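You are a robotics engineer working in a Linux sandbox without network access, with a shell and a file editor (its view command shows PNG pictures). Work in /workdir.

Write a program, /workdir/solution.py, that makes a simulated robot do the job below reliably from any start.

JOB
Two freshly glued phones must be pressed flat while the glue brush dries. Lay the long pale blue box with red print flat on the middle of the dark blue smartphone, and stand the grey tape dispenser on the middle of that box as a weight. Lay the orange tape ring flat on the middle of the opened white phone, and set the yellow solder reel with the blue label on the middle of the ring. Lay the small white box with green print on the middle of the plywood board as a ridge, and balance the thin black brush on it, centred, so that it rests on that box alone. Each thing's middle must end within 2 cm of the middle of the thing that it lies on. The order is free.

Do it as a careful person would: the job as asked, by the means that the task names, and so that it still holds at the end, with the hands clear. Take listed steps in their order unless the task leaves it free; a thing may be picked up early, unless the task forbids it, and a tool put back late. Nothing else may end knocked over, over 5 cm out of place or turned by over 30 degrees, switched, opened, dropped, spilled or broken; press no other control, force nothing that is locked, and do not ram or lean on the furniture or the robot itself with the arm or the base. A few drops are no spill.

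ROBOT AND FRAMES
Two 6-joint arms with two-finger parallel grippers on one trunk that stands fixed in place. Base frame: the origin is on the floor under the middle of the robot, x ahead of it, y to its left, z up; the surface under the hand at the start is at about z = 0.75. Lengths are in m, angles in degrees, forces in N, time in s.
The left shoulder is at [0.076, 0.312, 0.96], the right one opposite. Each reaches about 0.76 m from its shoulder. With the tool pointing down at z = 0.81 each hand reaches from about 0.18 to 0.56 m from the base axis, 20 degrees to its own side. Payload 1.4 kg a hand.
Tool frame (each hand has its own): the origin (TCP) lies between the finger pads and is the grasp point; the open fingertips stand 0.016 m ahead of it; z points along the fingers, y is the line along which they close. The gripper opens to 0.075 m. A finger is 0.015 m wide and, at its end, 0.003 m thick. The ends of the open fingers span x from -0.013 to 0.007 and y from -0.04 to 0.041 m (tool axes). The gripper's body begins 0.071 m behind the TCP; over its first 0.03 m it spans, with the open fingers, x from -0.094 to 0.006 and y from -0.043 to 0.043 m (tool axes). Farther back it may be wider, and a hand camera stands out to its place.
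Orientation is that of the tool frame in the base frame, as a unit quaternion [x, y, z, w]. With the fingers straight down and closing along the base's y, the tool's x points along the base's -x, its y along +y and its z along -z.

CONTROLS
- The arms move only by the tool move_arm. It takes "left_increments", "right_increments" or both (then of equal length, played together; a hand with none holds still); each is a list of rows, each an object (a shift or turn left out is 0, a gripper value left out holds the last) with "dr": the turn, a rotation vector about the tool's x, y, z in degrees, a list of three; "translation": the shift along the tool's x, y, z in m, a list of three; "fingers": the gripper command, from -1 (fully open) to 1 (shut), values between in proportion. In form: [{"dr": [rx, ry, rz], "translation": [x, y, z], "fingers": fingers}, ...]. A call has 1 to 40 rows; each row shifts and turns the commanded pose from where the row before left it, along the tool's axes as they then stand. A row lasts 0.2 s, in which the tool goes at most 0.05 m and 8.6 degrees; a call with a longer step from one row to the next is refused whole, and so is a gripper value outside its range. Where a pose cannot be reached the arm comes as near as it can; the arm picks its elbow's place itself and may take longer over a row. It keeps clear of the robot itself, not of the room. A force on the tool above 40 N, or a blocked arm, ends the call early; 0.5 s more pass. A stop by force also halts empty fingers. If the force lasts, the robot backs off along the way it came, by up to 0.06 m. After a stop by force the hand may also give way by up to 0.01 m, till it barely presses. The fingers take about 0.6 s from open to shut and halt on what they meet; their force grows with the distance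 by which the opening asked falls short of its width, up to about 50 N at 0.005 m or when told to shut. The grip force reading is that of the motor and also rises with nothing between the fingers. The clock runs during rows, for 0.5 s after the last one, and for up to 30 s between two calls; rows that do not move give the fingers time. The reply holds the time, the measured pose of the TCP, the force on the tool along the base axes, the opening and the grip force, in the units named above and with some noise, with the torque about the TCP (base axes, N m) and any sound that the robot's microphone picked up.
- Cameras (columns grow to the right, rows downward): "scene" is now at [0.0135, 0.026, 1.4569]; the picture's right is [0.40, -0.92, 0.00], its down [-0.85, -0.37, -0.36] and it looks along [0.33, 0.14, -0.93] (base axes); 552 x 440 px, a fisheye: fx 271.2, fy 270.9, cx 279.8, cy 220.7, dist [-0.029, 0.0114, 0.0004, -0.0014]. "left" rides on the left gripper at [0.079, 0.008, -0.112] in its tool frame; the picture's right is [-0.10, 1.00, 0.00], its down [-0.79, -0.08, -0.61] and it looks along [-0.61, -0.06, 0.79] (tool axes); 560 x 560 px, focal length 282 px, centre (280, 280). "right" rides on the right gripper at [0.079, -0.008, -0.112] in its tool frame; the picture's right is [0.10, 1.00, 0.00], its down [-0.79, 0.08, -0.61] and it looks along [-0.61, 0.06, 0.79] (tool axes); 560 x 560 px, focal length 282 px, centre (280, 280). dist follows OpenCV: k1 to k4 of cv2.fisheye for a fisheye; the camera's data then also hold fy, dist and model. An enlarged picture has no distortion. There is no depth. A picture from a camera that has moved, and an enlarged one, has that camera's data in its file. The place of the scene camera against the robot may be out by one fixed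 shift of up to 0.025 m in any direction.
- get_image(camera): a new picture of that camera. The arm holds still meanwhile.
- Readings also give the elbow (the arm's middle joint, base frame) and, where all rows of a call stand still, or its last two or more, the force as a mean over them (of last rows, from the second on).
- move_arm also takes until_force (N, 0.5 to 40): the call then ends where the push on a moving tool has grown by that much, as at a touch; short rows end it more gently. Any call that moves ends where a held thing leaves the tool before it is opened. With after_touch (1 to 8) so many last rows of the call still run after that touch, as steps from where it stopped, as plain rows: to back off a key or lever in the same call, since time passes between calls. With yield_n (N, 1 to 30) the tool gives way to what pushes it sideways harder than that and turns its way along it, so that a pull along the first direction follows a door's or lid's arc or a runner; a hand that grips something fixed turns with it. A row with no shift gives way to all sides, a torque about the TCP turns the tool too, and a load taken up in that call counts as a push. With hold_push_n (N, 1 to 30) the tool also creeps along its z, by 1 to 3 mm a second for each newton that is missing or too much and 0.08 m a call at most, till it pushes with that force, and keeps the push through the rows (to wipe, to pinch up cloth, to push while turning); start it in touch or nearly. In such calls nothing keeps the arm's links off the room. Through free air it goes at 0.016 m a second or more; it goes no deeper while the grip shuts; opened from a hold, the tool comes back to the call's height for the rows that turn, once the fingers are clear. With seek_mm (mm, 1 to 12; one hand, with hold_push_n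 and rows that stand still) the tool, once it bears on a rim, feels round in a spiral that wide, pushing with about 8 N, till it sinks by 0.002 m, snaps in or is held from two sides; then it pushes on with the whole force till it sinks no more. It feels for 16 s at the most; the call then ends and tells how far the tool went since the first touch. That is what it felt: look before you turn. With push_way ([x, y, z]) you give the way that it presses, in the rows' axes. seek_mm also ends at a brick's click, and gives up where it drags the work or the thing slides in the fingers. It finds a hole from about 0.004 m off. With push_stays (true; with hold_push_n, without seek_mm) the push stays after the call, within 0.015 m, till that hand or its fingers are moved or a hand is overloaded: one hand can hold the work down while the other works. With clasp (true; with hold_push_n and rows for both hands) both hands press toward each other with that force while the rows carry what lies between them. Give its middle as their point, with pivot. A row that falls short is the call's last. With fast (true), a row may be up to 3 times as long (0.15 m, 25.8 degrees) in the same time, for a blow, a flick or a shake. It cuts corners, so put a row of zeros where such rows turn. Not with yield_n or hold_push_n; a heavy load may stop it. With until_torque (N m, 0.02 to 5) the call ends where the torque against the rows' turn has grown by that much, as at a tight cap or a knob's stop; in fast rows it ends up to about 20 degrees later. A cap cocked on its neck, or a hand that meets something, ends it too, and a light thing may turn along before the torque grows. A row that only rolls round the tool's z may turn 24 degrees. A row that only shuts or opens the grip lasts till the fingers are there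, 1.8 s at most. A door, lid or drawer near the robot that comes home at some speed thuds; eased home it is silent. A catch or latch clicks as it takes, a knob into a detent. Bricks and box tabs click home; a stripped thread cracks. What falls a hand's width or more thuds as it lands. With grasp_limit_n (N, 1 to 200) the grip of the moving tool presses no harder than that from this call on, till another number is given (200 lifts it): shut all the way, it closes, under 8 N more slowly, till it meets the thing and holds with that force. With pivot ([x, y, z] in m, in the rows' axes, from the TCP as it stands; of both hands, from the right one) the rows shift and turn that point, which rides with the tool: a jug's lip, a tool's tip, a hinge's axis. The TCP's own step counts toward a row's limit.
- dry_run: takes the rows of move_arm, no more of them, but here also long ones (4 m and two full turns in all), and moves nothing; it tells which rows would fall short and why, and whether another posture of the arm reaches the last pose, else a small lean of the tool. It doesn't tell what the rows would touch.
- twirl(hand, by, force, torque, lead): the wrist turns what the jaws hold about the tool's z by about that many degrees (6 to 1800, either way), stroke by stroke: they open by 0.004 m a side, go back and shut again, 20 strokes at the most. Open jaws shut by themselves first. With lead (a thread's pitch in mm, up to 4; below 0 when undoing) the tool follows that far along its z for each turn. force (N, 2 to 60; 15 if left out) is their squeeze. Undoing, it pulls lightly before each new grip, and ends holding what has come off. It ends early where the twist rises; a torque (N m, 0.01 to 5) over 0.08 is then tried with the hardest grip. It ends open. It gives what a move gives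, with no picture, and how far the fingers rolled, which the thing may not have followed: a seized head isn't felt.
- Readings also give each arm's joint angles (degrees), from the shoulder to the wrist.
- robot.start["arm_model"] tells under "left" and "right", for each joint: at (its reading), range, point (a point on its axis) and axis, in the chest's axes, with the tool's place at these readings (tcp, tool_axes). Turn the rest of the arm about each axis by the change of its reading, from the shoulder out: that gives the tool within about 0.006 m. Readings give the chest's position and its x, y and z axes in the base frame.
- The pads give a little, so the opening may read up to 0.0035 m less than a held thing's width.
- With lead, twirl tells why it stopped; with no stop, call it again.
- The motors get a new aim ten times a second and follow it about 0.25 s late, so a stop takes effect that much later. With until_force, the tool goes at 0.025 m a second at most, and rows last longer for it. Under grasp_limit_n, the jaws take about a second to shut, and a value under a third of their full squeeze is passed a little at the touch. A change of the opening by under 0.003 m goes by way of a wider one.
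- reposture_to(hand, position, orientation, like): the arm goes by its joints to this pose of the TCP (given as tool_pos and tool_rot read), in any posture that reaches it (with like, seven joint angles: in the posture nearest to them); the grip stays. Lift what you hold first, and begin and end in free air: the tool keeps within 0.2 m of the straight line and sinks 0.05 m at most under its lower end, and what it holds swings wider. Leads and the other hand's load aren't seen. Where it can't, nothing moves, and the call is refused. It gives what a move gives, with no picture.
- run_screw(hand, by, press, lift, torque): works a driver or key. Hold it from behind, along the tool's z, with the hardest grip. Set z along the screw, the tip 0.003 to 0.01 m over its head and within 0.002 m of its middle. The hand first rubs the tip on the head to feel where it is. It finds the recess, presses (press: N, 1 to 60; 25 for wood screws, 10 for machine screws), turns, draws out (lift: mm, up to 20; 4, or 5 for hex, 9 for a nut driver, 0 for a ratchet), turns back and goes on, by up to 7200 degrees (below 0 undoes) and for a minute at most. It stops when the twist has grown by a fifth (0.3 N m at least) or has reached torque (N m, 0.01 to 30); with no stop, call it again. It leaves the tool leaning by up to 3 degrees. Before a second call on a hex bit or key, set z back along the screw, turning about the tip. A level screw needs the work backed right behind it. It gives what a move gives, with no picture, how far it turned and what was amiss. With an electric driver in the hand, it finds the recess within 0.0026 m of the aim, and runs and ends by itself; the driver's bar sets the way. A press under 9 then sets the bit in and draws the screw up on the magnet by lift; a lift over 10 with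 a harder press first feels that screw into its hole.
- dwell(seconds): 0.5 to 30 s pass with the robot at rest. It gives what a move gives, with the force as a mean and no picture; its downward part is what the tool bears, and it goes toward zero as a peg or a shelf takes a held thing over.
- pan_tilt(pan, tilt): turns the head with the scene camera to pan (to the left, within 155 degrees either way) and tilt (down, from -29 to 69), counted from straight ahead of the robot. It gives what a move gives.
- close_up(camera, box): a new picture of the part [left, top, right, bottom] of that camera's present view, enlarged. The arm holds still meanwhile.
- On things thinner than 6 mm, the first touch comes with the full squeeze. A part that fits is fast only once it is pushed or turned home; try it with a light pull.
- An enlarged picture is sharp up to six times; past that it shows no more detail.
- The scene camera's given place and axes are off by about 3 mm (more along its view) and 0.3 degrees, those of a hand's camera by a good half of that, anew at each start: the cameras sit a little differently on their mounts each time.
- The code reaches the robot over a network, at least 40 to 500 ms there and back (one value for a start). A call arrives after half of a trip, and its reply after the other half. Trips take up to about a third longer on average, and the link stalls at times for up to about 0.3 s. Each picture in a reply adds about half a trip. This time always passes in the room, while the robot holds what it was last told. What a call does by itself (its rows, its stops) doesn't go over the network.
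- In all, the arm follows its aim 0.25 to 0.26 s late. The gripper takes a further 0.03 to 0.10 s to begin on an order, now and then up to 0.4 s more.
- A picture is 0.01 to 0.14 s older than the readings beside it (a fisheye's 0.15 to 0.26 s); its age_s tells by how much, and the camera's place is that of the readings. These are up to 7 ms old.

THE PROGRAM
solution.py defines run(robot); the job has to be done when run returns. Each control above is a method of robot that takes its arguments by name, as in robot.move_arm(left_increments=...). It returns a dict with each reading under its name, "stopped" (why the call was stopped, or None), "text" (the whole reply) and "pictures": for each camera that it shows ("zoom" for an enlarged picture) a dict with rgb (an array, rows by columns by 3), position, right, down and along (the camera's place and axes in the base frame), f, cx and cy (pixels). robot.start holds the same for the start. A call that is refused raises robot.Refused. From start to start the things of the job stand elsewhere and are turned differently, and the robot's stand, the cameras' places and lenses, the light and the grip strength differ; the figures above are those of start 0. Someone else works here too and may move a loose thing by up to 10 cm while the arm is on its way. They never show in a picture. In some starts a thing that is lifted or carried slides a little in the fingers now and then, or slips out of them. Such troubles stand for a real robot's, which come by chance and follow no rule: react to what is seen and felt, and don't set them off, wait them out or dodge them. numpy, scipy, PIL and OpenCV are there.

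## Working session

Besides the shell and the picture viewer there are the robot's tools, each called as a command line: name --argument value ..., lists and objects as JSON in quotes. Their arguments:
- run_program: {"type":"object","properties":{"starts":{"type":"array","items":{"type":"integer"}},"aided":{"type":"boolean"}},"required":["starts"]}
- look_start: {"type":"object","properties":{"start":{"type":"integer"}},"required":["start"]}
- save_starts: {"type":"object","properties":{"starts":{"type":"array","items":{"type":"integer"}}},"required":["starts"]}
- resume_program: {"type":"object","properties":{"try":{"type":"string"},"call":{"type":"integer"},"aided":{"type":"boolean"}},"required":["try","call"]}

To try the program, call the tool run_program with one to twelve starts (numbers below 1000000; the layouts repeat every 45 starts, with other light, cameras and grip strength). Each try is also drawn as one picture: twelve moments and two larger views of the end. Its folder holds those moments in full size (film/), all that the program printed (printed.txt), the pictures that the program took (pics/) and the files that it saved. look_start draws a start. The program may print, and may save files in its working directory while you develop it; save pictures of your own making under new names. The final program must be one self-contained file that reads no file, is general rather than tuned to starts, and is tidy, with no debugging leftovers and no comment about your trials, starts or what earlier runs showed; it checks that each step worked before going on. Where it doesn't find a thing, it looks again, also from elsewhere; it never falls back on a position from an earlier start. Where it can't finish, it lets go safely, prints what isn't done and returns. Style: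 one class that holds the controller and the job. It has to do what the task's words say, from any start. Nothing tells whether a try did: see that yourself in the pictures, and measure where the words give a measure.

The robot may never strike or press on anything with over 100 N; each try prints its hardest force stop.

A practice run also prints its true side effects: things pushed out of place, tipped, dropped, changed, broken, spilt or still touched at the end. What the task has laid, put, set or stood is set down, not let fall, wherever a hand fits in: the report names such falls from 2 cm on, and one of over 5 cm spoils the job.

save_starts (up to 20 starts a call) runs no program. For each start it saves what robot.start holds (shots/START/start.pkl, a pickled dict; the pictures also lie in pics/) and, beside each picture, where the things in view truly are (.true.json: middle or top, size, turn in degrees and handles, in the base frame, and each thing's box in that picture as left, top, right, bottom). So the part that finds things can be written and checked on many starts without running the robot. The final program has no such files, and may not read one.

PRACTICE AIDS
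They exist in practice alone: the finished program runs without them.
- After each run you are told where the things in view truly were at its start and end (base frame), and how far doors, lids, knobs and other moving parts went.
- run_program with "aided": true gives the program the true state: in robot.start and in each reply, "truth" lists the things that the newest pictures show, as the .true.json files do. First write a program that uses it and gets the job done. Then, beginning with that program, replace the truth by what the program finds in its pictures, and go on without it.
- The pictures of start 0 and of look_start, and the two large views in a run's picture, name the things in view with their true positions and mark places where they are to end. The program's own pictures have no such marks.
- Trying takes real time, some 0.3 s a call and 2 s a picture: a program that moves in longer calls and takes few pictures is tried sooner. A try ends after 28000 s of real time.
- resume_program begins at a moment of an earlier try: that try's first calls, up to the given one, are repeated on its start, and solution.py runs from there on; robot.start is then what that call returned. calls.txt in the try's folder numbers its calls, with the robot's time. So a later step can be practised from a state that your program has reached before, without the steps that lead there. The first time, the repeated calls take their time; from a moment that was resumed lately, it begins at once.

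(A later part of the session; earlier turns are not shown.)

```bash
cd /workdir && sed -n 380,740p dev/main.py
```

```text
            scores, seen = self.match(view, name, places, free)
            best = np.argmax(scores - step * np.linalg.norm(grid, axis=1))
            guess = places[best]
        doubts = sum(np.linalg.norm((guess - place)[:2]) < 0.03 for place in self.doubted[name])
        return scores[best] - 0.1 * doubts * (view is self.table_view), seen[best], guess

    def guesses(self, view, name, around):
        """The places where a view shows a thing's colours best; near a given place, if there is one."""
        coarse, layers, eye = 3, [], view["eye"]
        shape = (MAP_SHAPE[1] // coarse, MAP_SHAPE[0] // coarse)
        below_eye = self.on_map(eye, eye * (1, 1, 0))
        foot = TABLE if around is None else around[2]
        free = self.bare(view["shown"], eye, [self.held["name"]] if self.held else [])
        for colour, share, region in THINGS[name]["paint"]:
            points = self.region_points(region)
            zoom = (eye[2] - TABLE) / max(eye[2] - foot - points[:, 2].mean(), 0.01)
            warp = np.c_[np.eye(2) * coarse * zoom, below_eye[::-1] * (1 - zoom)]
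            fits = cv2.blur(np.where(free > 0, self.colour(view, colour) / share, np.float32(0.4)), (coarse, coarse))
            layers.append((points, cv2.warpAffine(fits, warp, shape, flags=cv2.INTER_LINEAR | cv2.WARP_INVERSE_MAP)))
        half = int(self.size(name)[0] * 0.6 / PIXEL / coarse) + 1
        yaws = np.radians(np.arange(0, 360, 30 if THINGS[name].get("round") else 5))
        scores = []
        for yaw in yaws:
            shares = []
            for points, layer in layers:
                kernel = np.zeros((2 * half + 1,) * 2, np.float32)
                cells = (half - (points @ self.turn(yaw).T)[:, :2] / PIXEL / coarse).round().astype(int)
                np.add.at(kernel, tuple(cells.T), 1 / len(cells))
                shares.append(cv2.filter2D(layer, -1, kernel, borderType=cv2.BORDER_CONSTANT))
            scores.append(np.min(shares, 0).clip(0, 1) + np.mean(np.clip(shares, 0, 1.3), 0))
        best, turns = np.max(scores, 0), np.argmax(scores, 0)
        spots = MAP_CORNER - np.indices(best.shape).transpose(1, 2, 0) * coarse * PIXEL
        best[spots[..., 1] < RIGHTMOST - 0.02] = 0
        if around is not None:
            best[np.linalg.norm(spots - around[:2], axis=2) > 0.14] = 0
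        for _ in range(10):
            cell = np.unravel_index(best.argmax(), best.shape)
            yield self.resting(name, np.array([*spots[cell], foot, yaws[turns[cell]]]), eye)
            best[np.linalg.norm(spots - spots[cell], axis=2) < 0.014] = 0

    def resting(self, name, place, eye):
        """A thing's place moved along the line of sight until it rests on what is there."""
        rise = self.size(name)[2] / 2
        middle = place[:3] + (0, 0, rise)
        above = self.load(name) if name in self.places else []
        for other in sorted(self.places, key=self.top, reverse=True):
            spot = self.along_sight(eye, middle, self.top(other) + rise)
            if name in JOB and other not in (name, "brush", *above) and self.covers(other, spot):
                return np.r_[spot[:2], self.top(other), place[3]]
        return np.r_[self.along_sight(eye, middle, TABLE + rise)[:2], TABLE, place[3]]

    def track(self, view, name):
        """Whether a view shows a thing, or hides too much to tell.

        Its place follows the head's view of the whole thing; any other view must show a clear move.
        """
        known = self.places[name]
        staying, seen, _ = self.fit(view, name, known, (0.0005,))
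        score, _, place = self.fit(view, name, known)
        hidden = seen < 0.35
        if hidden:
            staying = score = STILL_THERE
        if score < CERTAIN and not (hidden and view is self.table_view):
            far_score, far_place = self.search(view, name, known)
            if far_score > max(CERTAIN if hidden else FOUND, score + 0.05):
                score, place = far_score, far_place
        if score > STILL_THERE and (score > staying + 0.25 or view is self.table_view and seen > 0.85):
            self.places[name] = place
        return score >= STILL_THERE

    def search(self, view, name, around=None):
        """The best match for a thing in a view, and its place; less so where it is part hidden or on a stranger."""
        strangers = set(self.places) - {name, JOB.get(name), "board", *(self.load(name) if name in self.places else [])}
        found = []
        for guess in self.guesses(view, name, around):
            score, seen, place = self.fit(view, name, guess)
            astray = place[2] > TABLE + 0.001 and self.carrier(place) in strangers
            found.append((score * (seen > 0.35) - 0.5 * max(0.9 - seen, 0) - 0.15 * astray, place))
        return max(found, key=lambda pair: pair[0])

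    def find_missing(self, view):
        for name in THINGS:
            if name not in self.places:
                score, place = self.search(view, name)
                if score > FOUND:
                    self.places[name] = place
                    self.homes.setdefault(name, place)

    def head_tiles(self):
        return [self.robot.close_up(camera="scene", box=box)["pictures"]["zoom"] for box in self.tile_boxes]

    def set_up_head(self):
        """Aim the head at the table, and correct its camera's height by the things' known sizes."""
        self.state = self.robot.pan_tilt(pan=0, tilt=55)
        scene = self.robot.get_image(camera="scene")["pictures"]["scene"]
        for ys in TILES_Y:
            for xs in TILES_X:
                corners = self.project(scene, [(x, y, TABLE) for x in xs for y in ys])
                self.tile_boxes.append([int(v) for v in np.r_[corners.min(0), corners.max(0) + 1]])
        tiles = self.head_tiles()
        view = self.mosaic(tiles)
        self.find_missing(view)
        drops = np.linspace(-0.035, 0.035, 15)
        scores = -(drops / 0.1) ** 2
        for name in {"board", "blue box", "white box"} & set(self.places):
            place = self.places[name]
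            for i, drop in enumerate(drops):
                raised = np.r_[self.along_sight(view["eye"], place[:3], place[2] + drop), place[3]]
                scores[i] += self.fit(view, name, raised, (0.0007, 0.0003))[0] * self.size(name)[0] / 0.25
        self.camera_drop = np.average(drops, weights=np.exp((scores - scores.max()) / 0.02))
        for place in self.places.values():
            place[:2] = self.along_sight(view["eye"], place[:3], place[2] + self.camera_drop)[:2]
        return tiles

    def survey(self, tiles):
        """Bring the map and the places of all things up to date."""
        view = self.table_view = self.mosaic(tiles)
        for name in sorted(self.places, key=self.top, reverse=True):
            if not self.track(view, name):
                del self.places[name]
        self.find_missing(view)
        view["bare"] = self.bare(view["shown"], view["eye"], self.places)
        self.table_detail = {coarse: self.detail(view["rgb"], view["bare"], coarse) for coarse in (1, 2)}

    # ------------------------------------------------------------------ where a hand truly is

    @staticmethod
    def detail(rgb, free, coarse):
        """The table's fine pattern without the lighting, where it is free."""
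        small = (MAP_SHAPE[1] // coarse, MAP_SHAPE[0] // coarse)
        level = np.log(cv2.resize(rgb, small, interpolation=cv2.INTER_AREA) + 12)
        free = cv2.resize(free, small, interpolation=cv2.INTER_AREA)
        mean = cv2.GaussianBlur(level * free[..., None], (0, 0), 8 / coarse)
        mean /= cv2.GaussianBlur(free, (0, 0), 8 / coarse)[..., None] + 1e-3
        return (cv2.GaussianBlur(level, (0, 0), 0.8) - mean) * free[..., None], free

    def corrected(self, picture, hand, error):
        """A hand's picture with its camera turned about the TCP and shifted by an error of the readings."""
        twist, tcp = Rotation.from_rotvec(error[:3]), self.reading(hand)[0]
        axes = {key: twist.apply(np.array(picture[key])) for key in ("right", "down", "along")}
        return dict(picture, position=tcp + twist.apply(picture["position"] - tcp) + error[3:], **axes)

    def landmarks(self, picture, coarse, half, reach):
        """Patches of the table in a hand's picture: their pixels, and where the map has them."""
        rgb, shown = self.flatten(picture)
        eye = picture["position"]
        detail, free = self.detail(rgb, self.bare(shown, eye, self.places), coarse)
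        known, known_free = self.table_detail[coarse]
        rays = self.sights(picture, np.mgrid[10:560:18, 10:RAIL_ROW:18].reshape(2, -1).T)
        cells = self.on_map(eye, eye + 0.1 * rays[rays[:, 2] < -0.32]) / coarse
        spacing, wide, pairs = round(0.7 * half), half + reach, []
        for i, j in np.unique((cells / spacing).round().astype(int), axis=0) * spacing:
            patch = np.s_[i - half:i + half + 1, j - half:j + half + 1]
            if not (wide <= i < free.shape[0] - wide and wide <= j < free.shape[1] - wide):
                continue
            if free[patch].mean() < 0.8 or known_free[patch].mean() < 0.5:
                continue
            scores = cv2.matchTemplate(known[i - wide:i + wide + 1, j - wide:j + wide + 1], detail[patch],
                                       cv2.TM_CCOEFF_NORMED)
            a, b = np.unravel_index(scores.argmax(), scores.shape)
            if scores[a, b] > 0.5 and 0 < a < 2 * reach and 0 < b < 2 * reach:
                fine = [(low - high) / (2 * (low - 2 * peak + high) - 1e-9)
                        for low, peak, high in (scores[a - 1:a + 2, b], scores[a, b - 1:b + 2])]
                pairs.append([(i, j), (i + a + fine[0] - reach, j + b + fine[1] - reach)])
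        spots = MAP_CORNER - (np.reshape(pairs, (-1, 2, 2)) * coarse + (coarse - 1) / 2) * PIXEL
        seen, mapped = (np.c_[spots[:, k], np.full(len(spots), TABLE)] for k in (0, 1))
        return self.project(picture, seen), mapped

    def register(self, picture, hand, stages):
        """The error of a hand's readings that makes its picture fit the map, after how many landmarks agree."""
        error = before = self.errors[hand]

        def misses(error, pixels, mapped):
            moved = self.corrected(picture, hand, error)
            eye = moved["position"]
            return (self.along_sight(eye, eye + self.sights(moved, pixels), TABLE) - mapped)[:, :2]

        for coarse, half, reach, tolerance in stages:
            pixels, mapped = self.landmarks(self.corrected(picture, hand, error), coarse, half, reach)
            if len(pixels) < 8:
                continue
            agreed, _, _, kept = cv2.solvePnPRansac(mapped, pixels - 0.5, self.lens(picture), None, iterationsCount=400,
                                                    reprojectionError=3000 * tolerance, flags=cv2.SOLVEPNP_AP3P)
            if agreed and len(kept) >= 7:
                pair = pixels[kept[:, 0]], mapped[kept[:, 0]]
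                error = least_squares(
                    lambda e: np.r_[misses(e, *pair).ravel() / tolerance, (e - before) / ([0.06] * 3 + [0.015] * 3)],
                    error, loss="soft_l1", x_scale=0.02).x
        fitting = (np.linalg.norm(misses(error, pixels, mapped), axis=1) < 0.0015).sum()
        return fitting * (fitting > len(pixels) / 2), error

    def hand_picture(self, hand):
        """A picture from a hand's camera, with the gripper masked."""
        picture = dict(self.robot.get_image(camera=hand)["pictures"][hand])
        picture["rgb"] = cv2.GaussianBlur(picture["rgb"], (0, 0), 0.7)
        picture["free"] = free = np.ones(picture["rgb"].shape[:2], np.uint8)
        free[RAIL_ROW:] = 0
        tcp, axes = self.reading(hand)
        for finger in self.fingers(self.width(hand)):
            corners = self.project(picture, tcp + finger @ axes.T)
            self.fill(free, (corners[:, None] + self.circle(9, 0, 8)[:, :2]).reshape(-1, 2), 0)
        return picture

    def look(self, hand):
        """Learn a hand's true pose from its camera, from higher up if need be, and give its view of the table."""
        for _ in range(3):
            picture = self.hand_picture(hand)
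            agreeing, error = max((self.register(picture, hand, stages) for stages in (STAGES, STAGES[1:])),
                                  key=lambda found: found[0])
            if agreeing >= 14:
                self.errors[hand] = error
                self.registered_at[hand] = self.pose(hand)
            if hand in self.registered_at and self.gap(self.pose(hand), self.registered_at[hand]) < 0.1:
                break
            self.go(hand, self.moved(hand, self.pose(hand), 0.04, -0.015), 0.01)
        else:
            raise RuntimeError(f"the {hand} hand's picture does not fit the map")
        self.follow_held()
        picture = self.corrected(picture, hand, self.errors[hand])
        rgb, shown = self.flatten(picture)
        eye = picture["position"]
        rows, columns = np.ogrid[:MAP_SHAPE[0], :MAP_SHAPE[1]]
        row, column = self.on_map(eye, eye * (1, 1, 0))
        near = np.hypot(rows - row, columns - column) * PIXEL < 3 * (eye[2] - TABLE)
        both = near & (self.bare(shown, eye, self.places) * self.table_view["bare"] > 0)
        if both.any():
            rgb *= np.median((self.table_view["rgb"][both] + 1) / (rgb[both] + 1), axis=0)
        return self.make_view(rgb, shown, eye)

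    # ------------------------------------------------------------------ the arms

    def reading(self, hand):
        return np.array(self.state[f"{hand}_tool_pos"]), Rotation.from_quat(self.state[f"{hand}_tool_rot"]).as_matrix()

    def width(self, hand):
        return self.state[f"{hand}_grip_width"]

    @staticmethod
    def axes(poses):
        """The tool's axes at a pose, or at many."""
        return Rotation.from_euler("ZXY", poses[..., [3, 5, 4]] * (1, 1, -1)).as_matrix() @ DOWN

    @staticmethod
    def outward(hand, poses):
        """The headings from an arm's base to places or poses."""
        return np.arctan2(poses[..., 1] - ARM_BASES[hand][1], poses[..., 0] - ARM_BASES[hand][0])

    def unwound(self, hand, poses):
        """The poses with their headings counted as the wrist rolls, from straight out."""
        out, poses = self.outward(hand, poses), poses.copy()
        poses[..., 3] = out + self.wrap(poses[..., 3] - out)
        return poses

    def pose(self, hand):
        """A hand's true pose."""
        tcp, axes = self.reading(hand)
        turned = Rotation.from_rotvec(self.errors[hand][:3]) * Rotation.from_matrix(axes @ DOWN)
        heading, bank, nod = turned.as_euler("ZXY")
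        return self.unwound(hand, np.r_[tcp + self.errors[hand][3:], heading, -nod, bank])

    def as_read(self, hand, poses):
        """What the readings show when a hand is truly at these poses."""
        error = self.errors[hand]
        return poses[..., :3] - error[3:], Rotation.from_rotvec(-error[:3]).as_matrix() @ self.axes(poses)

    def slack(self, hand, poses):
        """How far poses lie within an arm's reach: 1 is ample, below 0 is out of reach."""
        tcp, axes = self.as_read(hand, poses)
        x, y, z = (tcp - axes @ WRIST_TO_TCP - ARM_BASES[hand]).T
        own = self.turn(-np.arctan2(y, x)) @ axes
        lean, side = np.arctan2(own[:, 0, 2], -own[:, 2, 2]), np.arcsin(own[:, 1, 2].clip(-1, 1))
        roll = np.arctan2(-own[:, 1, 0], own[:, 1, 1])
        out, up = np.hypot(x, y) - WRIST_LINK * np.sin(lean) - SHOULDER_OUT, z + WRIST_LINK * np.cos(lean)
        stretch = np.hypot(out, up)
        bend = np.arccos(np.clip((stretch ** 2 - UPPER_ARM ** 2 - FOREARM ** 2) / (2 * UPPER_ARM * FOREARM), -1, 1))
        shoulder = np.arctan2(out, up) - np.arctan2(FOREARM * np.sin(bend), UPPER_ARM + FOREARM * np.cos(bend))
        pitch = np.pi - lean - shoulder - bend - ELBOW_OFFSET
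        joints = np.radians([86, 86, 115]) - np.abs(np.c_[pitch, side, roll])
        to_wall = ARM_BASES[hand][1] + y - RIGHTMOST
        return np.c_[joints / 0.2, (0.512 - stretch) / 0.02, (out - 0.09) / 0.05, to_wall / 0.05].min(1)

    def command(self, hand, rows, **options):
        self.state = self.robot.move_arm(**{f"{hand}_increments": rows}, **options)
        self.follow_held()
        if self.held and self.width(hand) < self.held["grip"]["width"] / 1000 - 0.006:
            name, self.held = self.held["name"], None
            self.places[name] = self.resting(name, self.places[name], self.places[name][:3] + (0, 0, 1))
            raise RuntimeError(f"the {name} has left the fingers")
        if self.state["stopped"]:
            raise RuntimeError(f"the {hand} arm stopped: {self.state['stopped']}")

    def step_to(self, hand, poses, pace):
        """One call that takes a hand through the poses, by at most `pace` a row."""
        tcp, axes = self.reading(hand)
        rows = []
        for next_tcp, next_axes in zip(*self.as_read(hand, poses)):
            twist = Rotation.from_matrix(axes.T @ next_axes).as_rotvec()
            count = int(max(np.linalg.norm(next_tcp - tcp) / pace, np.linalg.norm(twist) / 0.13)) + 1
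            for _ in range(count):
                shift = axes.T @ (next_tcp - tcp) / count
                rows.append({"translation": shift.tolist(), "dr": np.degrees(twist / count).tolist()})
                axes = axes @ Rotation.from_rotvec(twist / count).as_matrix()
            tcp = next_tcp
        for first in range(0, len(rows), 40):
            self.command(hand, rows[first:first + 40])

    def go(self, hand, goal, within=0.004, pace=0.025):
        """Move a hand straight to a pose, in stages that each make up for the soft joints' lag."""
        start, goal = self.pose(hand), self.unwound(hand, goal)
        stages = int(max(np.linalg.norm((goal - start)[:3]) / (6 * pace), abs(goal - start)[3] / 0.9)) + 1
        for poses in np.split(np.linspace(start, goal, 3 * stages + 1)[1:], stages):
            self.step_to(hand, poses, pace)
        for _ in range(3):
            if self.gap(self.pose(hand), goal) < within:
                break
            self.step_to(hand, goal[None], pace)

    def gap(self, pose, other):
        """How far two poses are apart, with a turn counted as its swing at 4 cm."""
        return max(np.linalg.norm((pose - other)[:3]), 0.04 * np.abs(self.wrap(pose - other)[3:]).max())

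    def moved(self, hand, poses, up=0.0, out=0.0):
        """Poses shifted upward, and outward from an arm's base."""
        poses = poses.copy()
        poses[..., :2] += out * self.way(self.outward(hand, poses))
        poses[..., 2] += up
        return poses

    def set_fingers(self, hand, opening, **options):
        self.command(hand, [{"fingers": 1 - 2 * opening / WIDEST}, {}], **options)

    # ------------------------------------------------------------------ keeping clear

    @staticmethod
    def fingers(opening):
        """Points on the two fingers, in the tool's axes."""
        return [np.array([(x, side * (opening / 2 + y), z) for z, front, back, thick in FINGER
                          for x in (front, back) for y in (0, thick)]) for side in (-1, 1)]

    def gripper_points(self, opening):
        """Points on the whole gripper; those of its body and camera with a margin."""
        body = np.mgrid[-0.1:0.012:8j, -0.05:0.05:7j, -0.17:-0.065:2j].reshape(3, -1).T
        camera = np.mgrid[-0.024:0.024:6j, -0.028:0.028:5j, -0.014:0.024:2j].reshape(3, -1).T
        camera = Rotation.from_euler("y", -CAMERA_LEAN).apply(camera) + CAMERA
        return np.concatenate([*self.fingers(opening), body, camera])

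    def heights(self, grown, without):
        """A map of how high the things stand."""
        slices = []
        for name in set(self.places) - {without}:
            hull = self.hull(name, grown)
            levels = np.unique(hull[:, 2])
            slices += [(high, hull[hull[:, 2] >= low, :2]) for low, high in zip(levels, levels[1:])]
        heights = np.full(MAP_SHAPE, TABLE, np.float32)
        for height, points in sorted(slices, key=lambda piece: piece[0]):
            self.fill(heights, ((MAP_CORNER - points) / PIXEL)[:, ::-1], height)
        return heights

    @staticmethod
    def height_at(heights, spots):
        cells = ((MAP_CORNER - spots[..., :2]) / PIXEL).astype(int).clip(0, np.subtract(MAP_SHAPE, 1))
```

```bash
cd /workdir && sed -n 740,1100p dev/main.py
```

```text
        cells = ((MAP_CORNER - spots[..., :2]) / PIXEL).astype(int).clip(0, np.subtract(MAP_SHAPE, 1))
        return heights[cells[..., 0], cells[..., 1]]

    def headroom(self, poses, points, heights):
        """The least height of tool points over the things, at each pose."""
        spots = poses[:, None, :3] + points @ self.axes(poses).transpose(0, 2, 1)
        return (spots[..., 2] - self.height_at(heights, spots)).min(1)

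    def travel(self, hand, goal, within=0.004):
        """Take a hand to a pose, over or round the things between, as low as is safe."""
        start, goal = self.pose(hand), self.unwound(hand, goal)
        name = self.held["name"] if self.held else None
        points = self.gripper_points(self.width(hand))
        if name:
            a, b = self.size(name)[:2] / 2
            underside = self.put(np.mgrid[-a:a:7j, -b:b:3j, 0:0:1j].reshape(3, -1).T, self.places[name])
            points = np.r_[points, (underside - start[:3]) @ self.axes(start)]
        heights = self.heights(0.012, name)
        far = np.linalg.norm((goal - start)[:2])
        margin = np.interp(far, (0.02, 0.15), (0.006, 0.018 if name else 0.035))
        aside = self.way(np.arctan2(*(goal - start)[1::-1]) + np.pi / 2)
        routes = []
        for detour in (0, -0.05, 0.05, -0.1, 0.1) if name and far > 0.1 else (0,):
            via = (start + goal) / 2 + np.r_[aside * detour, 0, 0, 0, 0]
            path = np.r_[np.linspace(start, via, 15), np.linspace(via, goal, 15)]
            lacking = margin - self.headroom(path, points, heights)
            level = (path[:, 2] + lacking).max() if lacking.max() > 0.003 else TABLE
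            path[:, 2] = np.maximum(path[:, 2], level)
            cost = level + 0.2 * abs(detour) + (self.slack(hand, path).min() < 0)
            routes.append((cost, path[[0, 15, -1] if detour else [0, -1]]))
        pace = 0.025 if name else 0.04
        for corner in min(routes, key=lambda route: route[0])[1]:
            if min(self.gap(corner, self.pose(hand)), self.gap(corner, goal)) > 0.003:
                self.go(hand, corner, 0.008, pace)
        self.go(hand, goal, within, pace)

    def park(self, hand):
        """Take an empty hand out of the head's view."""
        if self.gap(self.pose(hand), PARKED[hand]) > 0.05:
            self.travel(hand, PARKED[hand], 0.03)

    # ------------------------------------------------------------------ planning

    def hardship(self, hand, grip, poses, lift):
        """The cost of poses in which a hand grips or releases a thing and lifts; infinite where it can't."""
        sag = SAG * grip["weight"]
        slack = np.minimum(self.slack(hand, poses), self.slack(hand, self.moved(hand, poses, lift + sag, sag)))
        costs = np.full(len(poses), np.inf)
        if (slack > 0).any():
            poses = poses[slack > 0]
            room = self.headroom(poses, self.gripper_points(grip["opening"] / 1000), self.heights(0.002, grip["name"]))
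            roll = self.wrap(poses[:, 3] - self.outward(hand, poses))
            costs[slack > 0] = (2 * (1 - slack[slack > 0].clip(0, 1)) ** 2 + 0.15 * roll ** 2
                                + np.where(room < -0.012, np.inf, -500 * np.minimum(room + 0.001, 0)))
        return costs

    def holds(self, grip):
        """The hand's poses, in a thing's own frame, that give a grip, and their costs."""
        headings = np.arange(0, 360, 7.5 if THINGS[grip["name"]].get("round") else 180)
        banks = np.arange(-grip["bank"], grip["bank"] + 1, 2)
        ways = np.meshgrid(grip["shifts"], grip["tips"], headings, np.arange(-30, grip["tilt"] + 1, 5), banks)
        shift, tip, *angles = (way.ravel() for way in ways)
        heading, tilt, bank = np.radians(angles)
        height = tip + 4 * np.abs(np.sin(tilt)) + (grip["opening"] / 2 + 3) * np.abs(np.sin(bank))
        holds = np.c_[shift / 1000, 0 * shift, height / 1000, heading, tilt, bank]
        holds[:, :2] += grip["rim"] / 1000 * self.way(heading - np.sign(bank) * np.pi / 2)
        holds[:, :3] -= self.axes(holds) @ FINGERTIP
        costs = 2 * (tilt - 0.3) ** 2 + 6 * bank ** 2 + np.abs(shift) / 30 + (tip - grip["tips"][0]) / 20
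        straining = np.maximum(np.abs(bank) - np.radians(max(grip["bank"] - 7, 0)), 0)
        return holds, costs + grip["cost"] + 60 * straining ** 2

    def levelled(self, holds):
        """Holds without their bank: a pinched wall lines up with the fingers, and turns with them."""
        level = holds * (1, 1, 1, 1, 1, 0)
        level[..., :3] += (self.axes(holds) - self.axes(level)) @ FINGERTIP
        return level

    def holding(self, places, holds):
        """The hand's poses at which things, so held, are at these places."""
        cos, sin = np.cos(places[..., 3]), np.sin(places[..., 3])
        x, y, z, heading, tilt, bank = np.moveaxis(holds, -1, 0)
        return np.stack(np.broadcast_arrays(places[..., 0] + cos * x - sin * y, places[..., 1] + sin * x + cos * y,
                                            places[..., 2] + z, places[..., 3] + heading, tilt, bank), -1)

    def goals(self, name, target):
        """The places, and their costs, in which a thing may end on a support or on a spot."""
        turns = np.radians(np.arange(0, 360, 10))
        if not isinstance(target, str):
            return np.c_[np.tile(target[:3], (len(turns), 1)), turns], np.zeros(len(turns))
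        under = self.places[target]
        places = np.c_[np.tile((*under[:2], self.top(target)), (len(turns), 1)), under[3] + turns]
        across = np.abs(np.sin(turns))
        shift = {"reel": -REEL_TAIL, "brush": BRUSH_SHIFT * across[:, None]}.get(name, 0)
        places[:, :2] += shift * self.way(places[:, 3])
        return places, ALONG.get(name, 0) * across

    def setting_costs(self, hand, grip, holds, target):
        """The goals of a thing, and the cost of each (columns) for each hold (rows)."""
        goals, costs = self.goals(grip["name"], target)
        poses = self.holding(goals[None], holds[:, None])
        return goals, self.hardship(hand, grip, poses.reshape(-1, 6), 0.025).reshape(len(holds), -1) + costs

    def best_hold(self, hand, grip, place, target, like=None):
        """The cheapest (cost, hold) for taking a thing from a place to a target; like a pose, if one is given."""
        holds, costs = self.holds(grip)
        poses = self.holding(place, holds)
        costs += self.hardship(hand, grip, poses, 0.05)
        for pose in self.tried:
            costs += 0.4 * (np.abs(self.wrap(poses - pose)) < (0.025, 0.025, 0.025, 0.12, 0.12, 0.12)).all(1)
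        if like is not None:
            costs += 2 * np.abs(self.wrap(poses - like)[:, 3:]).sum(1)
        best = np.argsort(costs)[:300]
        goals, more = self.setting_costs(hand, grip, self.levelled(holds[best]), target)
        costs = costs[best] + (more + 0.1 * np.abs(self.wrap(goals[:, 3] - place[3]))).min(1)
        return costs.min(), holds[best[costs.argmin()]]

    def plan(self, name, place, target):
        """The cheapest (cost, hold, hand, grip) for taking a thing from a place to a target."""
        return min(((*self.best_hold(hand, grip, place, target), hand, grip)
                    for hand in ARM_BASES for grip in GRIPS if grip["name"] == name), key=lambda option: option[0])

    def spare_spots(self, name):
        """Free spots on which a thing may wait: where it first lay, or on the board."""
        spots = [self.homes[name]]
        if "board" in self.places:
            middles = np.array([(x, 0, self.size("board")[2]) for x in (0, -0.09, 0.09)])
            spots += [np.r_[middle, 0] for middle in self.put(middles, self.places["board"])]
        heights = self.heights(self.size(name)[1] / 2 + 0.004, name)
        return [spot for spot in spots if np.linalg.norm((spot - self.places[name])[:2]) > 0.05
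                and self.height_at(heights, spot) < spot[2] + 0.002]

    # ------------------------------------------------------------------ handling things

    def follow_held(self):
        """Keep the place of a held thing in step with the hand."""
        if self.held:
            pose, hold = self.pose(self.held["hand"]), self.held["hold"]
            yaw = pose[3] - hold[3]
            self.places[self.held["name"]] = np.r_[pose[:3] - self.turn(yaw) @ hold[:3], yaw]

    def lookout(self, hand, pose):
        """A pose within reach from which a hand's camera overlooks the given one."""
        poses = np.array([self.moved(hand, pose, 0.09, -back) for back in np.arange(0, 0.1, 0.01)])
        return poses[np.argmax(self.slack(hand, poses).clip(max=0.7))]

    def hovering(self, hand, pose, up):
        """A pose over the given one; higher where a tilt brings the camera low."""
        return self.moved(hand, pose, up + 0.11 * max(pose[4] - 0.6, 0))

    def find_again(self, hand, name):
        if not self.track(self.look(hand), name):
            self.doubted[name].append(self.places[name])
            raise RuntimeError(f"the {name} is not where it was")

    def press(self, hand, force, rows=6):
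        """Let a hand sink till it presses; a little inward too, since a pressing arm slides outward."""
        pose = self.pose(hand)
        way = self.as_read(hand, pose)[1].T @ (self.moved(hand, pose, -1, -0.4) - pose)[:3]
        self.command(hand, [{}] * rows, hold_push_n=force, push_way=(way / np.linalg.norm(way)).tolist())

    def approach(self, hand, grip, hold, target):
        """Bring the open fingers round a thing, aiming anew at each look on the way down; gives the hold."""
        name = grip["name"]
        self.set_fingers(hand, grip["opening"] / 1000)
        pose = self.holding(self.places[name], hold)
        self.travel(hand, self.lookout(hand, pose), 0.01)
        for _ in range(6):
            self.find_again(hand, name)
            cost, hold = self.best_hold(hand, grip, self.places[name], target, pose)
            if cost == np.inf:
                raise RuntimeError(f"the {hand} hand cannot take the {name} from where it is")
            pose = self.holding(self.places[name], hold)
            above = self.hovering(hand, pose, self.size(name)[2] + 0.018 - grip["tips"][0] / 1000)
            if self.gap(self.pose(hand), above) < 0.007:
                break
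            self.travel(hand, above, 0.002)
        else:
            raise RuntimeError(f"the {hand} hand does not come to rest over the {name}")
        self.tried.append(pose)
        low = self.moved(hand, pose, 0.001 if grip["tips"][0] else 0.003)
        self.go(hand, low, 0.002, 0.012)
        if self.pose(hand)[2] > low[2] + 0.004:
            raise RuntimeError(f"the {hand} hand meets something on its way down to the {name}")
        return hold

    def draw_in(self, hand):
        """Draw what lies under the shut fingertips a little nearer."""
        self.press(hand, 1)
        self.go(hand, self.moved(hand, self.pose(hand), -0.002, -0.016), 0.007, 0.006)
        self.go(hand, self.moved(hand, self.pose(hand), 0.03), 0.012, 0.012)

    def pick(self, hand, grip, hold):
        """Shut the fingers on a thing, check that they have it, and lift it."""
        name, width = grip["name"], grip["width"] / 1000
        for opening in (width + 0.006, 0) if grip["rim"] else (0,):
            if not grip["tips"][0]:
                self.press(hand, 2)
            self.set_fingers(hand, opening, grasp_limit_n=grip["squeeze"])
        if abs(self.width(hand) - width) > 0.006:
            raise RuntimeError(f"the fingers did not close on the {name}")
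        pose, place = self.pose(hand), self.places[name]
        heading = pose[3] - place[3] if THINGS[name].get("round") else hold[3]
        ahead = (pose[:2] - place[:2]) @ self.way(pose[3])
        spot = ahead * self.way(heading) + grip["rim"] / 1000 * self.way(heading - np.sign(hold[5]) * np.pi / 2)
        height = self.levelled(pose)[2] - place[2]
        self.held = dict(name=name, hand=hand, grip=grip, origin=place, hold=np.r_[spot, height, heading, pose[4], 0])
        sag = SAG * grip["weight"]
        self.step_to(hand, self.moved(hand, pose, sag + 0.008, sag)[None], 0.008)
        self.go(hand, self.moved(hand, pose, 0.02), 0.006, 0.012)

    def set_down(self, target):
        """Carry the held thing over its target, aiming anew at each look, and set it down."""
        name, hand, grip, hold = (self.held[key] for key in ("name", "hand", "grip", "hold"))
        for looks in range(6):
            goals, costs = self.setting_costs(hand, grip, hold[None], target)
            costs = costs[0] + (2 if looks else 0.1) * np.abs(self.wrap(goals[:, 3] - self.places[name][3]))
            if costs.min() == np.inf:
                raise RuntimeError(f"the {hand} hand cannot bring the {name} to its place")
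            goal = goals[costs.argmin()]
            pose = self.holding(goal, hold)
            above = self.hovering(hand, pose, 0.02)
            if looks and self.gap(self.pose(hand), above) < 0.008:
                break
            self.travel(hand, above, 0.003)
            if isinstance(target, str):
                self.find_again(hand, target)
            else:
                self.look(hand)
        else:
            raise RuntimeError(f"the {name} does not come to rest over its place")
        self.go(hand, self.moved(hand, pose, 0.005), 0.002, 0.01)
        self.release(goal[2])

    def release(self, level):
        """Lower the held thing until it stands, let go of it and lift the hand clear."""
        name, hand, grip = (self.held[key] for key in ("name", "hand", "grip"))
        self.press(hand, 2 + grip["weight"] / 2, 6 + grip["weight"])
        if not grip["tips"][0]:  # fingertips that bear on the support would drag it as they open
            self.go(hand, self.moved(hand, self.pose(hand), 0.003), 0.0015)
        self.places[name][2] = level
        self.held = None
        self.set_fingers(hand, grip["opening"] / 1000)
        self.go(hand, self.moved(hand, self.pose(hand), self.size(name)[2] + 0.02), 0.012, 0.02)

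    def transfer(self, name, targets):
        """Bring a thing to the first of the targets that a hand can serve with ease, or else to the easiest."""
        plans = []
        for target in targets:
            cost, *plan = self.plan(name, self.places[name], target)
            plans.append((cost + (0 if isinstance(target, str) else 1.2), *plan, target))
            if cost < 3:
                break
        cost, hold, hand, grip, target = min(plans, key=lambda plan: plan[0], default=(np.inf,) * 5)
        if cost == np.inf:
            raise RuntimeError(f"no hand can bring the {name} to its place")
        self.working = hand, grip
        hold = self.approach(hand, grip, hold, target)
        if grip["width"]:
            self.pick(hand, grip, hold)
            self.set_down(target)
            self.placings[name] += isinstance(target, str)
        else:
            self.draw_in(hand)

    def advance(self, name):
        """One step toward a thing's place: clear it, pass it to the other hand's side, or place it."""
        if load := self.load(name):
            self.transfer(load[0], self.spare_spots(load[0]))
        else:
            relays = (spot for spot in self.spare_spots(name) if self.plan(name, spot, JOB[name])[0] < 3)
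            self.transfer(name, itertools.chain([JOB[name]], relays))

    def recover(self):
        """After a trouble: set down what is still held, back where it was if possible, and lift the hand clear."""
        hand, grip = self.working
        name = grip["name"]
        for spot in [self.held["origin"], *self.spare_spots(name)] if self.held else []:
            if self.held:
                self.attempt(self.set_down, spot)
        if self.held:
            level = float(self.height_at(self.heights(0.015, name), self.places[name]))
            self.attempt(self.go, hand, self.moved(hand, self.pose(hand), level + 0.005 - self.places[name][2]))
            self.attempt(self.release, level)
        self.held = None
        self.set_fingers(hand, max(grip["opening"] / 1000, self.width(hand)))
        self.go(hand, self.moved(hand, self.pose(hand), self.size(name)[2] + 0.02), 0.012, 0.02)

    # ------------------------------------------------------------------ the job

    def miss(self, name):
        """How far a thing's middle is from the middle of its support; infinite unless it lies on it."""
        if name not in self.places or JOB[name] not in self.places or name not in self.load(JOB[name]):
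            return np.inf
        middle = self.places[name][:2] + (REEL_TAIL * self.way(self.places[name][3]) if name == "reel" else 0)
        return np.linalg.norm(middle - self.places[JOB[name]][:2])

    def is_done(self, name):
        """Whether a thing is well placed; the bar is higher while another go at it is cheap."""
        cheap = name in self.places and self.placings[name] < 3 and self.tries[name] < 8 and not self.load(name)
        return self.miss(name) < (NEAR[name] / 1000 if cheap else 0.016)

    def next_thing(self):
        for name, support in JOB.items():
            ready = name in self.places and support in self.places and (support not in JOB or self.is_done(support))
            if ready and not self.is_done(name) and self.tries[name] < 10:
                return name
        return None

    def attempt(self, step, *arguments):
        """Whether a step went through; a trouble is told and ends the step alone."""
        try:
            step(*arguments)
        except (RuntimeError, ValueError, cv2.error, self.robot.Refused) as trouble:
            print(f"Trouble: {trouble}.")
            return False
        return True

    def look_around(self, hand):
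        """Search the table for missing things with a hand's camera, from several sides."""
        for distance, heading in SEARCH_POSES:
            if len(self.places) < len(THINGS):
                heading *= np.sign(ARM_BASES[hand][1])
                spot = ARM_BASES[hand][:2] + distance * self.way(heading)
                self.travel(hand, np.r_[spot, 0.9, heading, 0.8 * distance, 0], 0.02)
                self.find_missing(self.look(hand))

    def take_stock(self):
        """Look the table over with the hands out of the way, and from elsewhere if something is missing."""
        for hand in ARM_BASES:
            self.attempt(self.park, hand)
        self.survey(self.head_tiles() if self.tile_boxes else self.set_up_head())
        if len(self.places) < len(THINGS) and self.searches < 4:
            self.searches += 1
            for hand in ARM_BASES:
                self.attempt(self.look_around, hand)
                self.attempt(self.park, hand)

    def run(self):
        self.attempt(self.take_stock)
        while name := self.next_thing():
            self.tries[name] += 1
            self.working = None
            if not self.attempt(self.advance, name) and self.working:
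                self.attempt(self.recover)
            self.attempt(self.take_stock)
        undone = [f"the {name} is not on the middle of the {JOB[name]}" for name in JOB if not self.is_done(name)]
        print("Not done: " + "; ".join(undone) + "." if undone else "The job is done.")


def run(robot):
    PhonePress(robot).run()
```

```bash
cd /workdir && cat dev/build.sh && cat dev/dbg.py && cat dev/x_slip.py && cat dev/ed.py && cat dev/rep.py && cat dev/mock.py
```

```text
#!/bin/bash
cd /workdir
if [ "$1" = final ]; then cp dev/main.py solution.py; else
python3 - "$@" <<'PY'
import sys
s=open('dev/main.py').read(); s=s[:s.rindex('def run(robot):')]+open('dev/dbg.py').read()
for f in sys.argv[1:]: s+='\n'+open(f).read()
open('solution.py','w').write(s)
PY
fi
python3 -m py_compile solution.py && echo built


# ---- development wrapper (not part of the final program)
import pickle, time, traceback
np.set_printoptions(precision=1, suppress=True, linewidth=200)
TN={'blue cable box':'blue box','blue smartphone':'smartphone','tape dispenser':'dispenser','heat tape roll':'ring','solder reel':'reel','opened white phone':'white phone','small white cable box':'white box','plywood work board':'board','black board brush':'brush'}
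def fp(p): return '[%s]'%' '.join('%.0f'%v for v in np.r_[np.array(p[:3])*1000,np.degrees(p[3:])])
class Spy:
    def __init__(s,r): s.r=r; s.start=r.start; s.Refused=r.Refused; s.n=0; s.truth={}; s.last=None
    def __getattr__(s,k):
        def f(**kw):
            s.n+=1; o=getattr(s.r,k)(**kw); s.last=o
            for t in o.get('truth',[]):
                if t['name'] in TN: s.truth[TN[t['name']]]=t
            return o
        return f
class Dbg(PhonePress):
    def __init__(s,robot):
        super().__init__(Spy(robot)); s.log=open('dbg.txt','w'); s.k=0; s.t0=time.time()
    def say(s,*a): print('%3d %5.1f'%(s.robot.n,s.state['time']),*a,file=s.log,flush=True)
    def snap(s,tag,**kw):
        pickle.dump(dict(places={k:v.copy() for k,v in s.places.items()},errors=dict(s.errors),held=s.held,drop=s.camera_drop,truth=dict(s.robot.truth),
            state={k:v for k,v in s.state.items() if k not in('pictures','truth')},**kw),open('%03d_%s.pkl'%(s.robot.n,tag),'wb'))
    def survey(s,tiles):
        s.snap('survey'); super().survey(tiles)
        s.say('SURVEY drop %.0f real %.0f'%(s.camera_drop*1000,time.time()-s.t0),'; '.join('%s %s'%(n,fp(p)) for n,p in s.places.items()))
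        T=s.robot.truth
        if 'board' in T and 'board' in s.places:
            s.off=np.median([(s.places[n][:2]-T[n]['centre'][:2])*1000 for n in T if n in s.places],0)
            s.say('   errs',' '.join(n+s.tr(n) for n in s.places),'TRUE',{n:round(1000*np.hypot(*(np.array(T[n]['centre'][:2])-T[JOB[n]]['centre'][:2]))) for n in JOB if n in T and JOB[n] in T and s.miss(n)<1})
        s.say('   miss',{n:round(float(s.miss(n))*1000,1) for n in JOB if s.miss(n)<1},'missing',[n for n in THINGS if n not in s.places])
    def fit(s,view,name,guess,*a):
        o=super().fit(view,name,guess,*a); s.fits.append(o); return o
    fits=[]
    def tr(s,name):
        t=s.robot.truth.get(name)
        if t is None or name not in s.places: return ''
        return '(%.0f %.0f)'%tuple((s.places[name][:2]-t['centre'][:2])*1000-s.off)
    off=np.zeros(2)
    def track(s,view,name):
        s.fits=[]; old=s.places[name].copy(); ok=super().track(view,name); f0,f=s.fits[:2]
        mv=s.places[name]-old
        if view is not s.table_view or f[0]<1.3 and f0[1]>.35 or not ok or np.abs(mv[:2]).max()>.004:
            best=max(s.fits[2:],key=lambda f:f[0]*(f[1]>.35)) if len(s.fits)>2 else None
            s.say('   track',name,ok,'stay %.2f seen %.2f'%f0[:2],'best %.2f'%f[0],fp(f[2]-old),'MOVED '+fp(mv) if mv.any() else '','' if best is None else 'search %.2f %.2f %s'%(best[0],best[1],fp(best[2]-old)),s.tr(name))
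        return ok
    def landmarks(s,*a):
        o=super().landmarks(*a); s.marks.append(len(o[0])); return o
    def hand_picture(s,hand):
        o=super().hand_picture(hand); s.snap('look',hand=hand); s.regs=[]; return o
    def register(s,picture,hand,stages):
        s.marks=[]; e=super().register(picture,hand,stages)
        s.regs.append(e)
        if len(s.regs)==2:
            a,b=s.regs; x=max(s.regs,key=lambda r:r[0])[1]
            s.say('  look',hand,a[0],b[0],np.degrees(x[:3]),x[3:]*1000,'DIFFER' if np.abs(a[1]-b[1])[3:].max()>.003 else '')
        return e
    def go(s,hand,goal,*a):
        n=s.robot.n
        try: super().go(hand,goal,*a)
        finally:
            d=s.pose(hand)-goal; d[3:]=s.wrap(d[3:])
            s.say('    go',hand,fp(goal),'off',fp(d),'calls',s.robot.n-n,'slack %.1f'%s.slack(hand,goal[None])[0],'F',np.array(s.state[hand+'_ft_force']))
    def command(s,hand,rows,**kw):
        try: super().command(hand,rows,**kw)
        finally:
            t=s.state['text']
            extra=[l for l in t.splitlines() if not l.startswith(('time','left_','right_','chest','head pan','truth','left joints allow','right joints allow','stops so far'))]
            if extra: s.say('      text:',' | '.join(extra)[:300])
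    def press(s,hand,*a):
        p=s.pose(hand); super().press(hand,*a); s.say('    press',fp(s.pose(hand)-p),'F',np.array(s.state[hand+'_ft_force']))
    def set_fingers(s,hand,o,**kw):
        p=s.pose(hand); super().set_fingers(hand,o,**kw); s.say('    fingers %.0f -> %.1f'%(o*1000,s.width(hand)*1000),s.state[hand+'_finger_force'],fp(s.pose(hand)-p))
    def best_hold(s,hand,grip,place,target,*a):
        o=super().best_hold(hand,grip,place,target,*a)
        if o[0]<99 and (a or np.allclose(place,s.places[grip['name']])): s.say('  plan',grip['name'],{20:'RIM',9:'HOOK',0:''}[grip['rim']],target if isinstance(target,str) else fp(target),'%.2f'%o[0],hand,fp(s.holding(place,o[1])))
        return o
    def look_around(s,hand): s.say('LOOK AROUND',hand); super().look_around(hand)
    def advance(s,name):
        s.say('ADVANCE',name,fp(s.places[name]))
        try: super().advance(name)
        except Exception as e:
            s.say('TROUBLE',repr(e)); raise
def run(robot):
    Dbg(robot).run()
class X(Dbg):
    dropped=(); goal=None
    def travel(s,hand,goal,*a):
        if s.held and s.held['name'] not in s.dropped:
            s.rng=getattr(s,'rng',None) or np.random.default_rng(int(abs(s.robot.start['left_tool_pos'][0])*1e4))
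            s.goal=goal; s.left=s.rng.uniform(0.0,0.85)*np.linalg.norm((goal-s.pose(hand))[:2])
        try: super().travel(hand,goal,*a)
        finally: s.goal=None
    def command(s,hand,rows,**kw):
        if s.goal is not None and s.held:
            p=s.pose(hand); q=p[:3].copy(); R=s.axes(p)
            for k,r in enumerate(rows):
                q+=R@np.array(r['translation']); R=R@Rotation.from_rotvec(np.radians(r['dr'])).as_matrix()
                if np.linalg.norm((q-s.goal[:3])[:2])<s.left+.002:
                    name=s.held['name']; s.dropped+=(name,)
                    rows=rows[:k+1]+[{'fingers':-1.0},{}]
                    s.state=s.robot.move_arm(**{hand+'_increments':rows}); s.follow_held(); s.held=None
                    s.say('DROPPED',name,fp(s.places[name]))
                    s.places[name]=s.resting(name,s.places[name],s.places[name][:3]+(0,0,1))
                    raise RuntimeError('dropped '+name)
        super().command(hand,rows,**kw)
    def survey(s,t):
        super().survey(t)
        if s.dropped:
            t=s.robot.truth[s.dropped[-1]]; s.say('   LIES',s.dropped[-1],t['centre'],t['yaw'],t.get('tilt'),fp(s.places[s.dropped[-1]]) if s.dropped[-1] in s.places else None)
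def run(robot): X(robot).run()
class Ed:
    def __init__(s,f='/workdir/dev/main.py'): s.f=f; s.s=open(f).read()
    def rep(s,a,b,n=1):
        assert s.s.count(a)==n,(s.s.count(a),a); s.s=s.s.replace(a,b)
    def between(s,a,b,new):
        i=s.s.index(a); j=s.s.index(b,i); s.s=s.s[:i]+new+s.s[j:]
    def save(s): open(s.f,'w').write(s.s)
# offline replay of recorded tries
import sys,glob,json,pickle,time,os
sys.path.insert(0,'/workdir/dev')
from PIL import Image
from main import *
import main
from mont import mont
np.set_printoptions(precision=2,suppress=True,linewidth=200)
TN={'blue cable box':'blue box','blue smartphone':'smartphone','tape dispenser':'dispenser','heat tape roll':'ring','solder reel':'reel','opened white phone':'white phone','small white cable box':'white box','plywood work board':'board','black board brush':'brush'}
def fp(p): return '[%s]'%' '.join('%.0f'%v for v in np.r_[np.array(p[:3])*1000,np.degrees(p[3:])])
def loadpic(f):
    d={k:(np.array(v) if isinstance(v,list) else v) for k,v in json.load(open(f[:-4]+'.json')).items()}
    d['rgb']=np.array(Image.open(f).convert('RGB')); return d
class Fake:
    Refused=KeyError
    start={}
    def get_image(s,camera): return dict(s.state,pictures={camera:s.pic})
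def events(run):
    run=glob.glob('/workdir/runs/'+run)[0]
    pics=[f for f in sorted(glob.glob(run+'/pics/*.png')) if not os.path.basename(f).startswith('000')]
    zooms=[f for f in pics if 'zoom' in f]; hands=[f for f in pics if 'left' in f or 'right' in f]
    out=[]
    for f in sorted(glob.glob(run+'/[0-9]*.pkl')):
        n,tag=os.path.basename(f)[:-4].split('_'); d=pickle.load(open(f,'rb')); d['n']=int(n); d['tag']=tag
        if tag=='survey': d['files'],zooms=zooms[:6],zooms[6:]
        elif tag=='look': d['files'],hands=hands[:1],hands[1:]
        out.append(d)
    return out
def restore(d,P=None):
    P=P or PhonePress(Fake())
    P.places={k:v.copy() for k,v in d['places'].items()}; P.errors=dict(d['errors']); P.held=d['held']; P.camera_drop=d['drop']; P.state=P.robot.state=d['state']
    return P
def view_at(run,n):
    ev=events(run); i=[k for k,d in enumerate(ev) if d['n']==n][0]; j=max(k for k in range(i+1) if ev[k]['tag']=='survey')
    P=restore(ev[j]); v=P.table_view=P.mosaic([loadpic(f) for f in ev[j]['files']])
    if i==j: return P,v
    restore(ev[j+1],P); v['bare']=P.bare(v['shown'],v['eye'],P.places); P.table_detail={c:P.detail(v['rgb'],v['bare'],c) for c in (1,2)}
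    restore(ev[i],P); P.registered_at={h:P.pose(h) for h in P.errors}; P.robot.pic=loadpic(ev[i]['files'][0])
    return P,P.look(ev[i]['hand'])
def crop(P,v,name,pl,k=3,hw=(110,110),draw=True):
    c=P.on_map(v['eye'],pl[:3]+[0,0,P.size(name)[2]/2]); o=c-hw
    im=cv2.warpAffine(v['rgb'].clip(0,255).astype(np.uint8),np.array([[1/k,0,o[1]],[0,1/k,o[0]]]),(int(2*hw[1]*k),int(2*hw[0]*k)),flags=cv2.INTER_CUBIC|cv2.WARP_INVERSE_MAP)
    if draw:
        for p in (P.on_map(v['eye'],P.put(P.edge_points(name,pl,v['eye'])[0],pl))-o)*k: cv2.circle(im,(int(p[1]),int(p[0])),1,(0,255,0),-1)
        if draw==2:
          for i,(col,sh,reg) in enumerate(THINGS[name]['paint']):
            for p in (P.on_map(v['eye'],P.put(P.region_points(reg)[::3],pl))-o)*k: cv2.circle(im,(int(p[1]),int(p[0])),1,[(255,0,255),(0,0,255),(0,255,255),(255,0,0)][i%4],-1)
    return im
def parts(P,v,name,pl):
    out=[]
    for col,sh,reg in THINGS[name]['paint']:
        t=P.sample(v,(*v['tones'][:3],P.colour(v,col)),P.region_points(reg),pl[None])
        out.append('%s %.2f: '%(col,t[3].mean())+' '.join(f%tuple(np.percentile(x,[20,80])) for x,f in zip(t,('%3d-%3d','%5.2f/%5.2f','%5.2f/%5.2f'))))
    return ' | '.join(out)
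def cached(pat='*'):
    for f in sorted(glob.glob('/workdir/cache/%s.pkl'%pat)):
        d=pickle.load(open(f,'rb')); P=PhonePress(Fake()); P.places=d['places']
        yield os.path.basename(f)[:-4],P,P.make_view(d['rgb'].astype(np.float32),np.unpackbits(d['shown']).reshape(MAP_SHAPE)>0,d['eye'])
# kinematic mock: runs the whole job logic on the saved layouts, without pictures
from rep import *
def layout(s):
    T={}
    for k in (s,s+45):
      if os.path.exists(f'/workdir/shots/{k}'):
        for c in ['scene','left','right']:
            for t in json.load(open(f'/workdir/shots/{k}/pics/000_{c}.true.json'))['things']:
                if t['name'] in TN: T[TN[t['name']]]=t
    yaw={'dispenser':180,'brush':180,'reel':-90,'smartphone':90}
    pl={n:np.array([*t['centre'][:2],.75,np.radians(t['yaw']+yaw.get(n,0))]) for n,t in T.items()}
    if 'reel' in pl: pl['reel'][0]-=.015
    else: pl['reel']=pl['white phone']+(.035,-.131,0,-np.pi/2)
    return pl
class Mock:
    class Refused(Exception): pass
    def __init__(s):
        s.start={'stopped':None,'time':0}
        for h,p in (('left',[.26,.47,.98]),('right',[.32,-.09,.96])): s.start.update({h+'_tool_pos':p,h+'_tool_rot':[0,1,0,0],h+'_grip_width':.075})
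        s.st=dict(s.start); s.worst=9
    def move_arm(s,**k):
        h='left' if 'left_increments' in k else 'right'; st=s.st=dict(s.st); P=s.P
        p,R=np.array(st[h+'_tool_pos']),Rotation.from_quat(st[h+'_tool_rot'])
        assert 0<len(k[h+'_increments'])<=40
        for r in k[h+'_increments']:
            t,d=np.array(r.get('translation',[0,0,0.])),np.array(r.get('dr',[0,0,0.])); assert np.linalg.norm(t)<=.05 and np.linalg.norm(d)<=8.6
            p=p+R.apply(t); R=R*Rotation.from_rotvec(np.radians(d))
            if 'fingers' in r:
                w=(1-r['fingers'])/2*.075
                if w==0 and P.working:
                    for n in JOB:
                        if np.linalg.norm(P.places[n][:2]-p[:2])<.045 and abs(p[2]-P.places[n][2]-.018)<.018 and not P.load(n): w=P.working[1]['width']/1000
                st[h+'_grip_width']=w
            st[h+'_tool_pos'],st[h+'_tool_rot']=p,R.as_quat(); P.state=st
            s.worst=min(s.worst,P.slack(h,P.pose(h)[None])[0])
        st['time']+=.2*len(k[h+'_increments'])+.5
        return st
class M(PhonePress):
    def set_up_head(s): pass
    def head_tiles(s): pass
    def survey(s,t): pass
    def look(s,h): pass
    def track(s,v,n): return True
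    def check_hold(s,*a): pass
    def look_around(s,h): pass
    def draw_in(s,h):
        s.out.append('HOOK %s'%fp(s.pose(h))); super().draw_in(h); s.places['ring']=s.moved(h,s.places['ring'],0,-.016)
    def best_hold(s,*a):
        o=super().best_hold(*a); s.cost=o[0]; return o
    def approach(s,h,g,hold,t):
        s.t=t; return super().approach(h,g,hold,t)
    def pick(s,h,g,hold):
        n=g['name']; super().pick(h,g,hold); s.out.append('%s%s %s%.0f%s %.1f'%(n[:2]+n[-1],'' if isinstance(s.t,str) else '>SPOT',h[0],np.degrees(hold[4]),' RIM%.0f'%np.degrees(hold[5]) if g['rim'] else '',s.cost))
if __name__=='__main__':
  import io,contextlib
  for k in eval(sys.argv[1]):
    R=Mock(); P=R.P=M(R); P.out=[]; P.places=layout(k); P.homes=dict(P.places); b=io.StringIO()
    for h in P.errors: P.errors[h]=np.array(eval(sys.argv[2])) if len(sys.argv)>2 else np.zeros(6)
    with contextlib.redirect_stdout(b): P.run()
    print(k,'|'.join(P.out),'w%.1f'%R.worst,b.getvalue().replace('The job is done.\n','').replace('\n',' ')[:300],flush=True)
```

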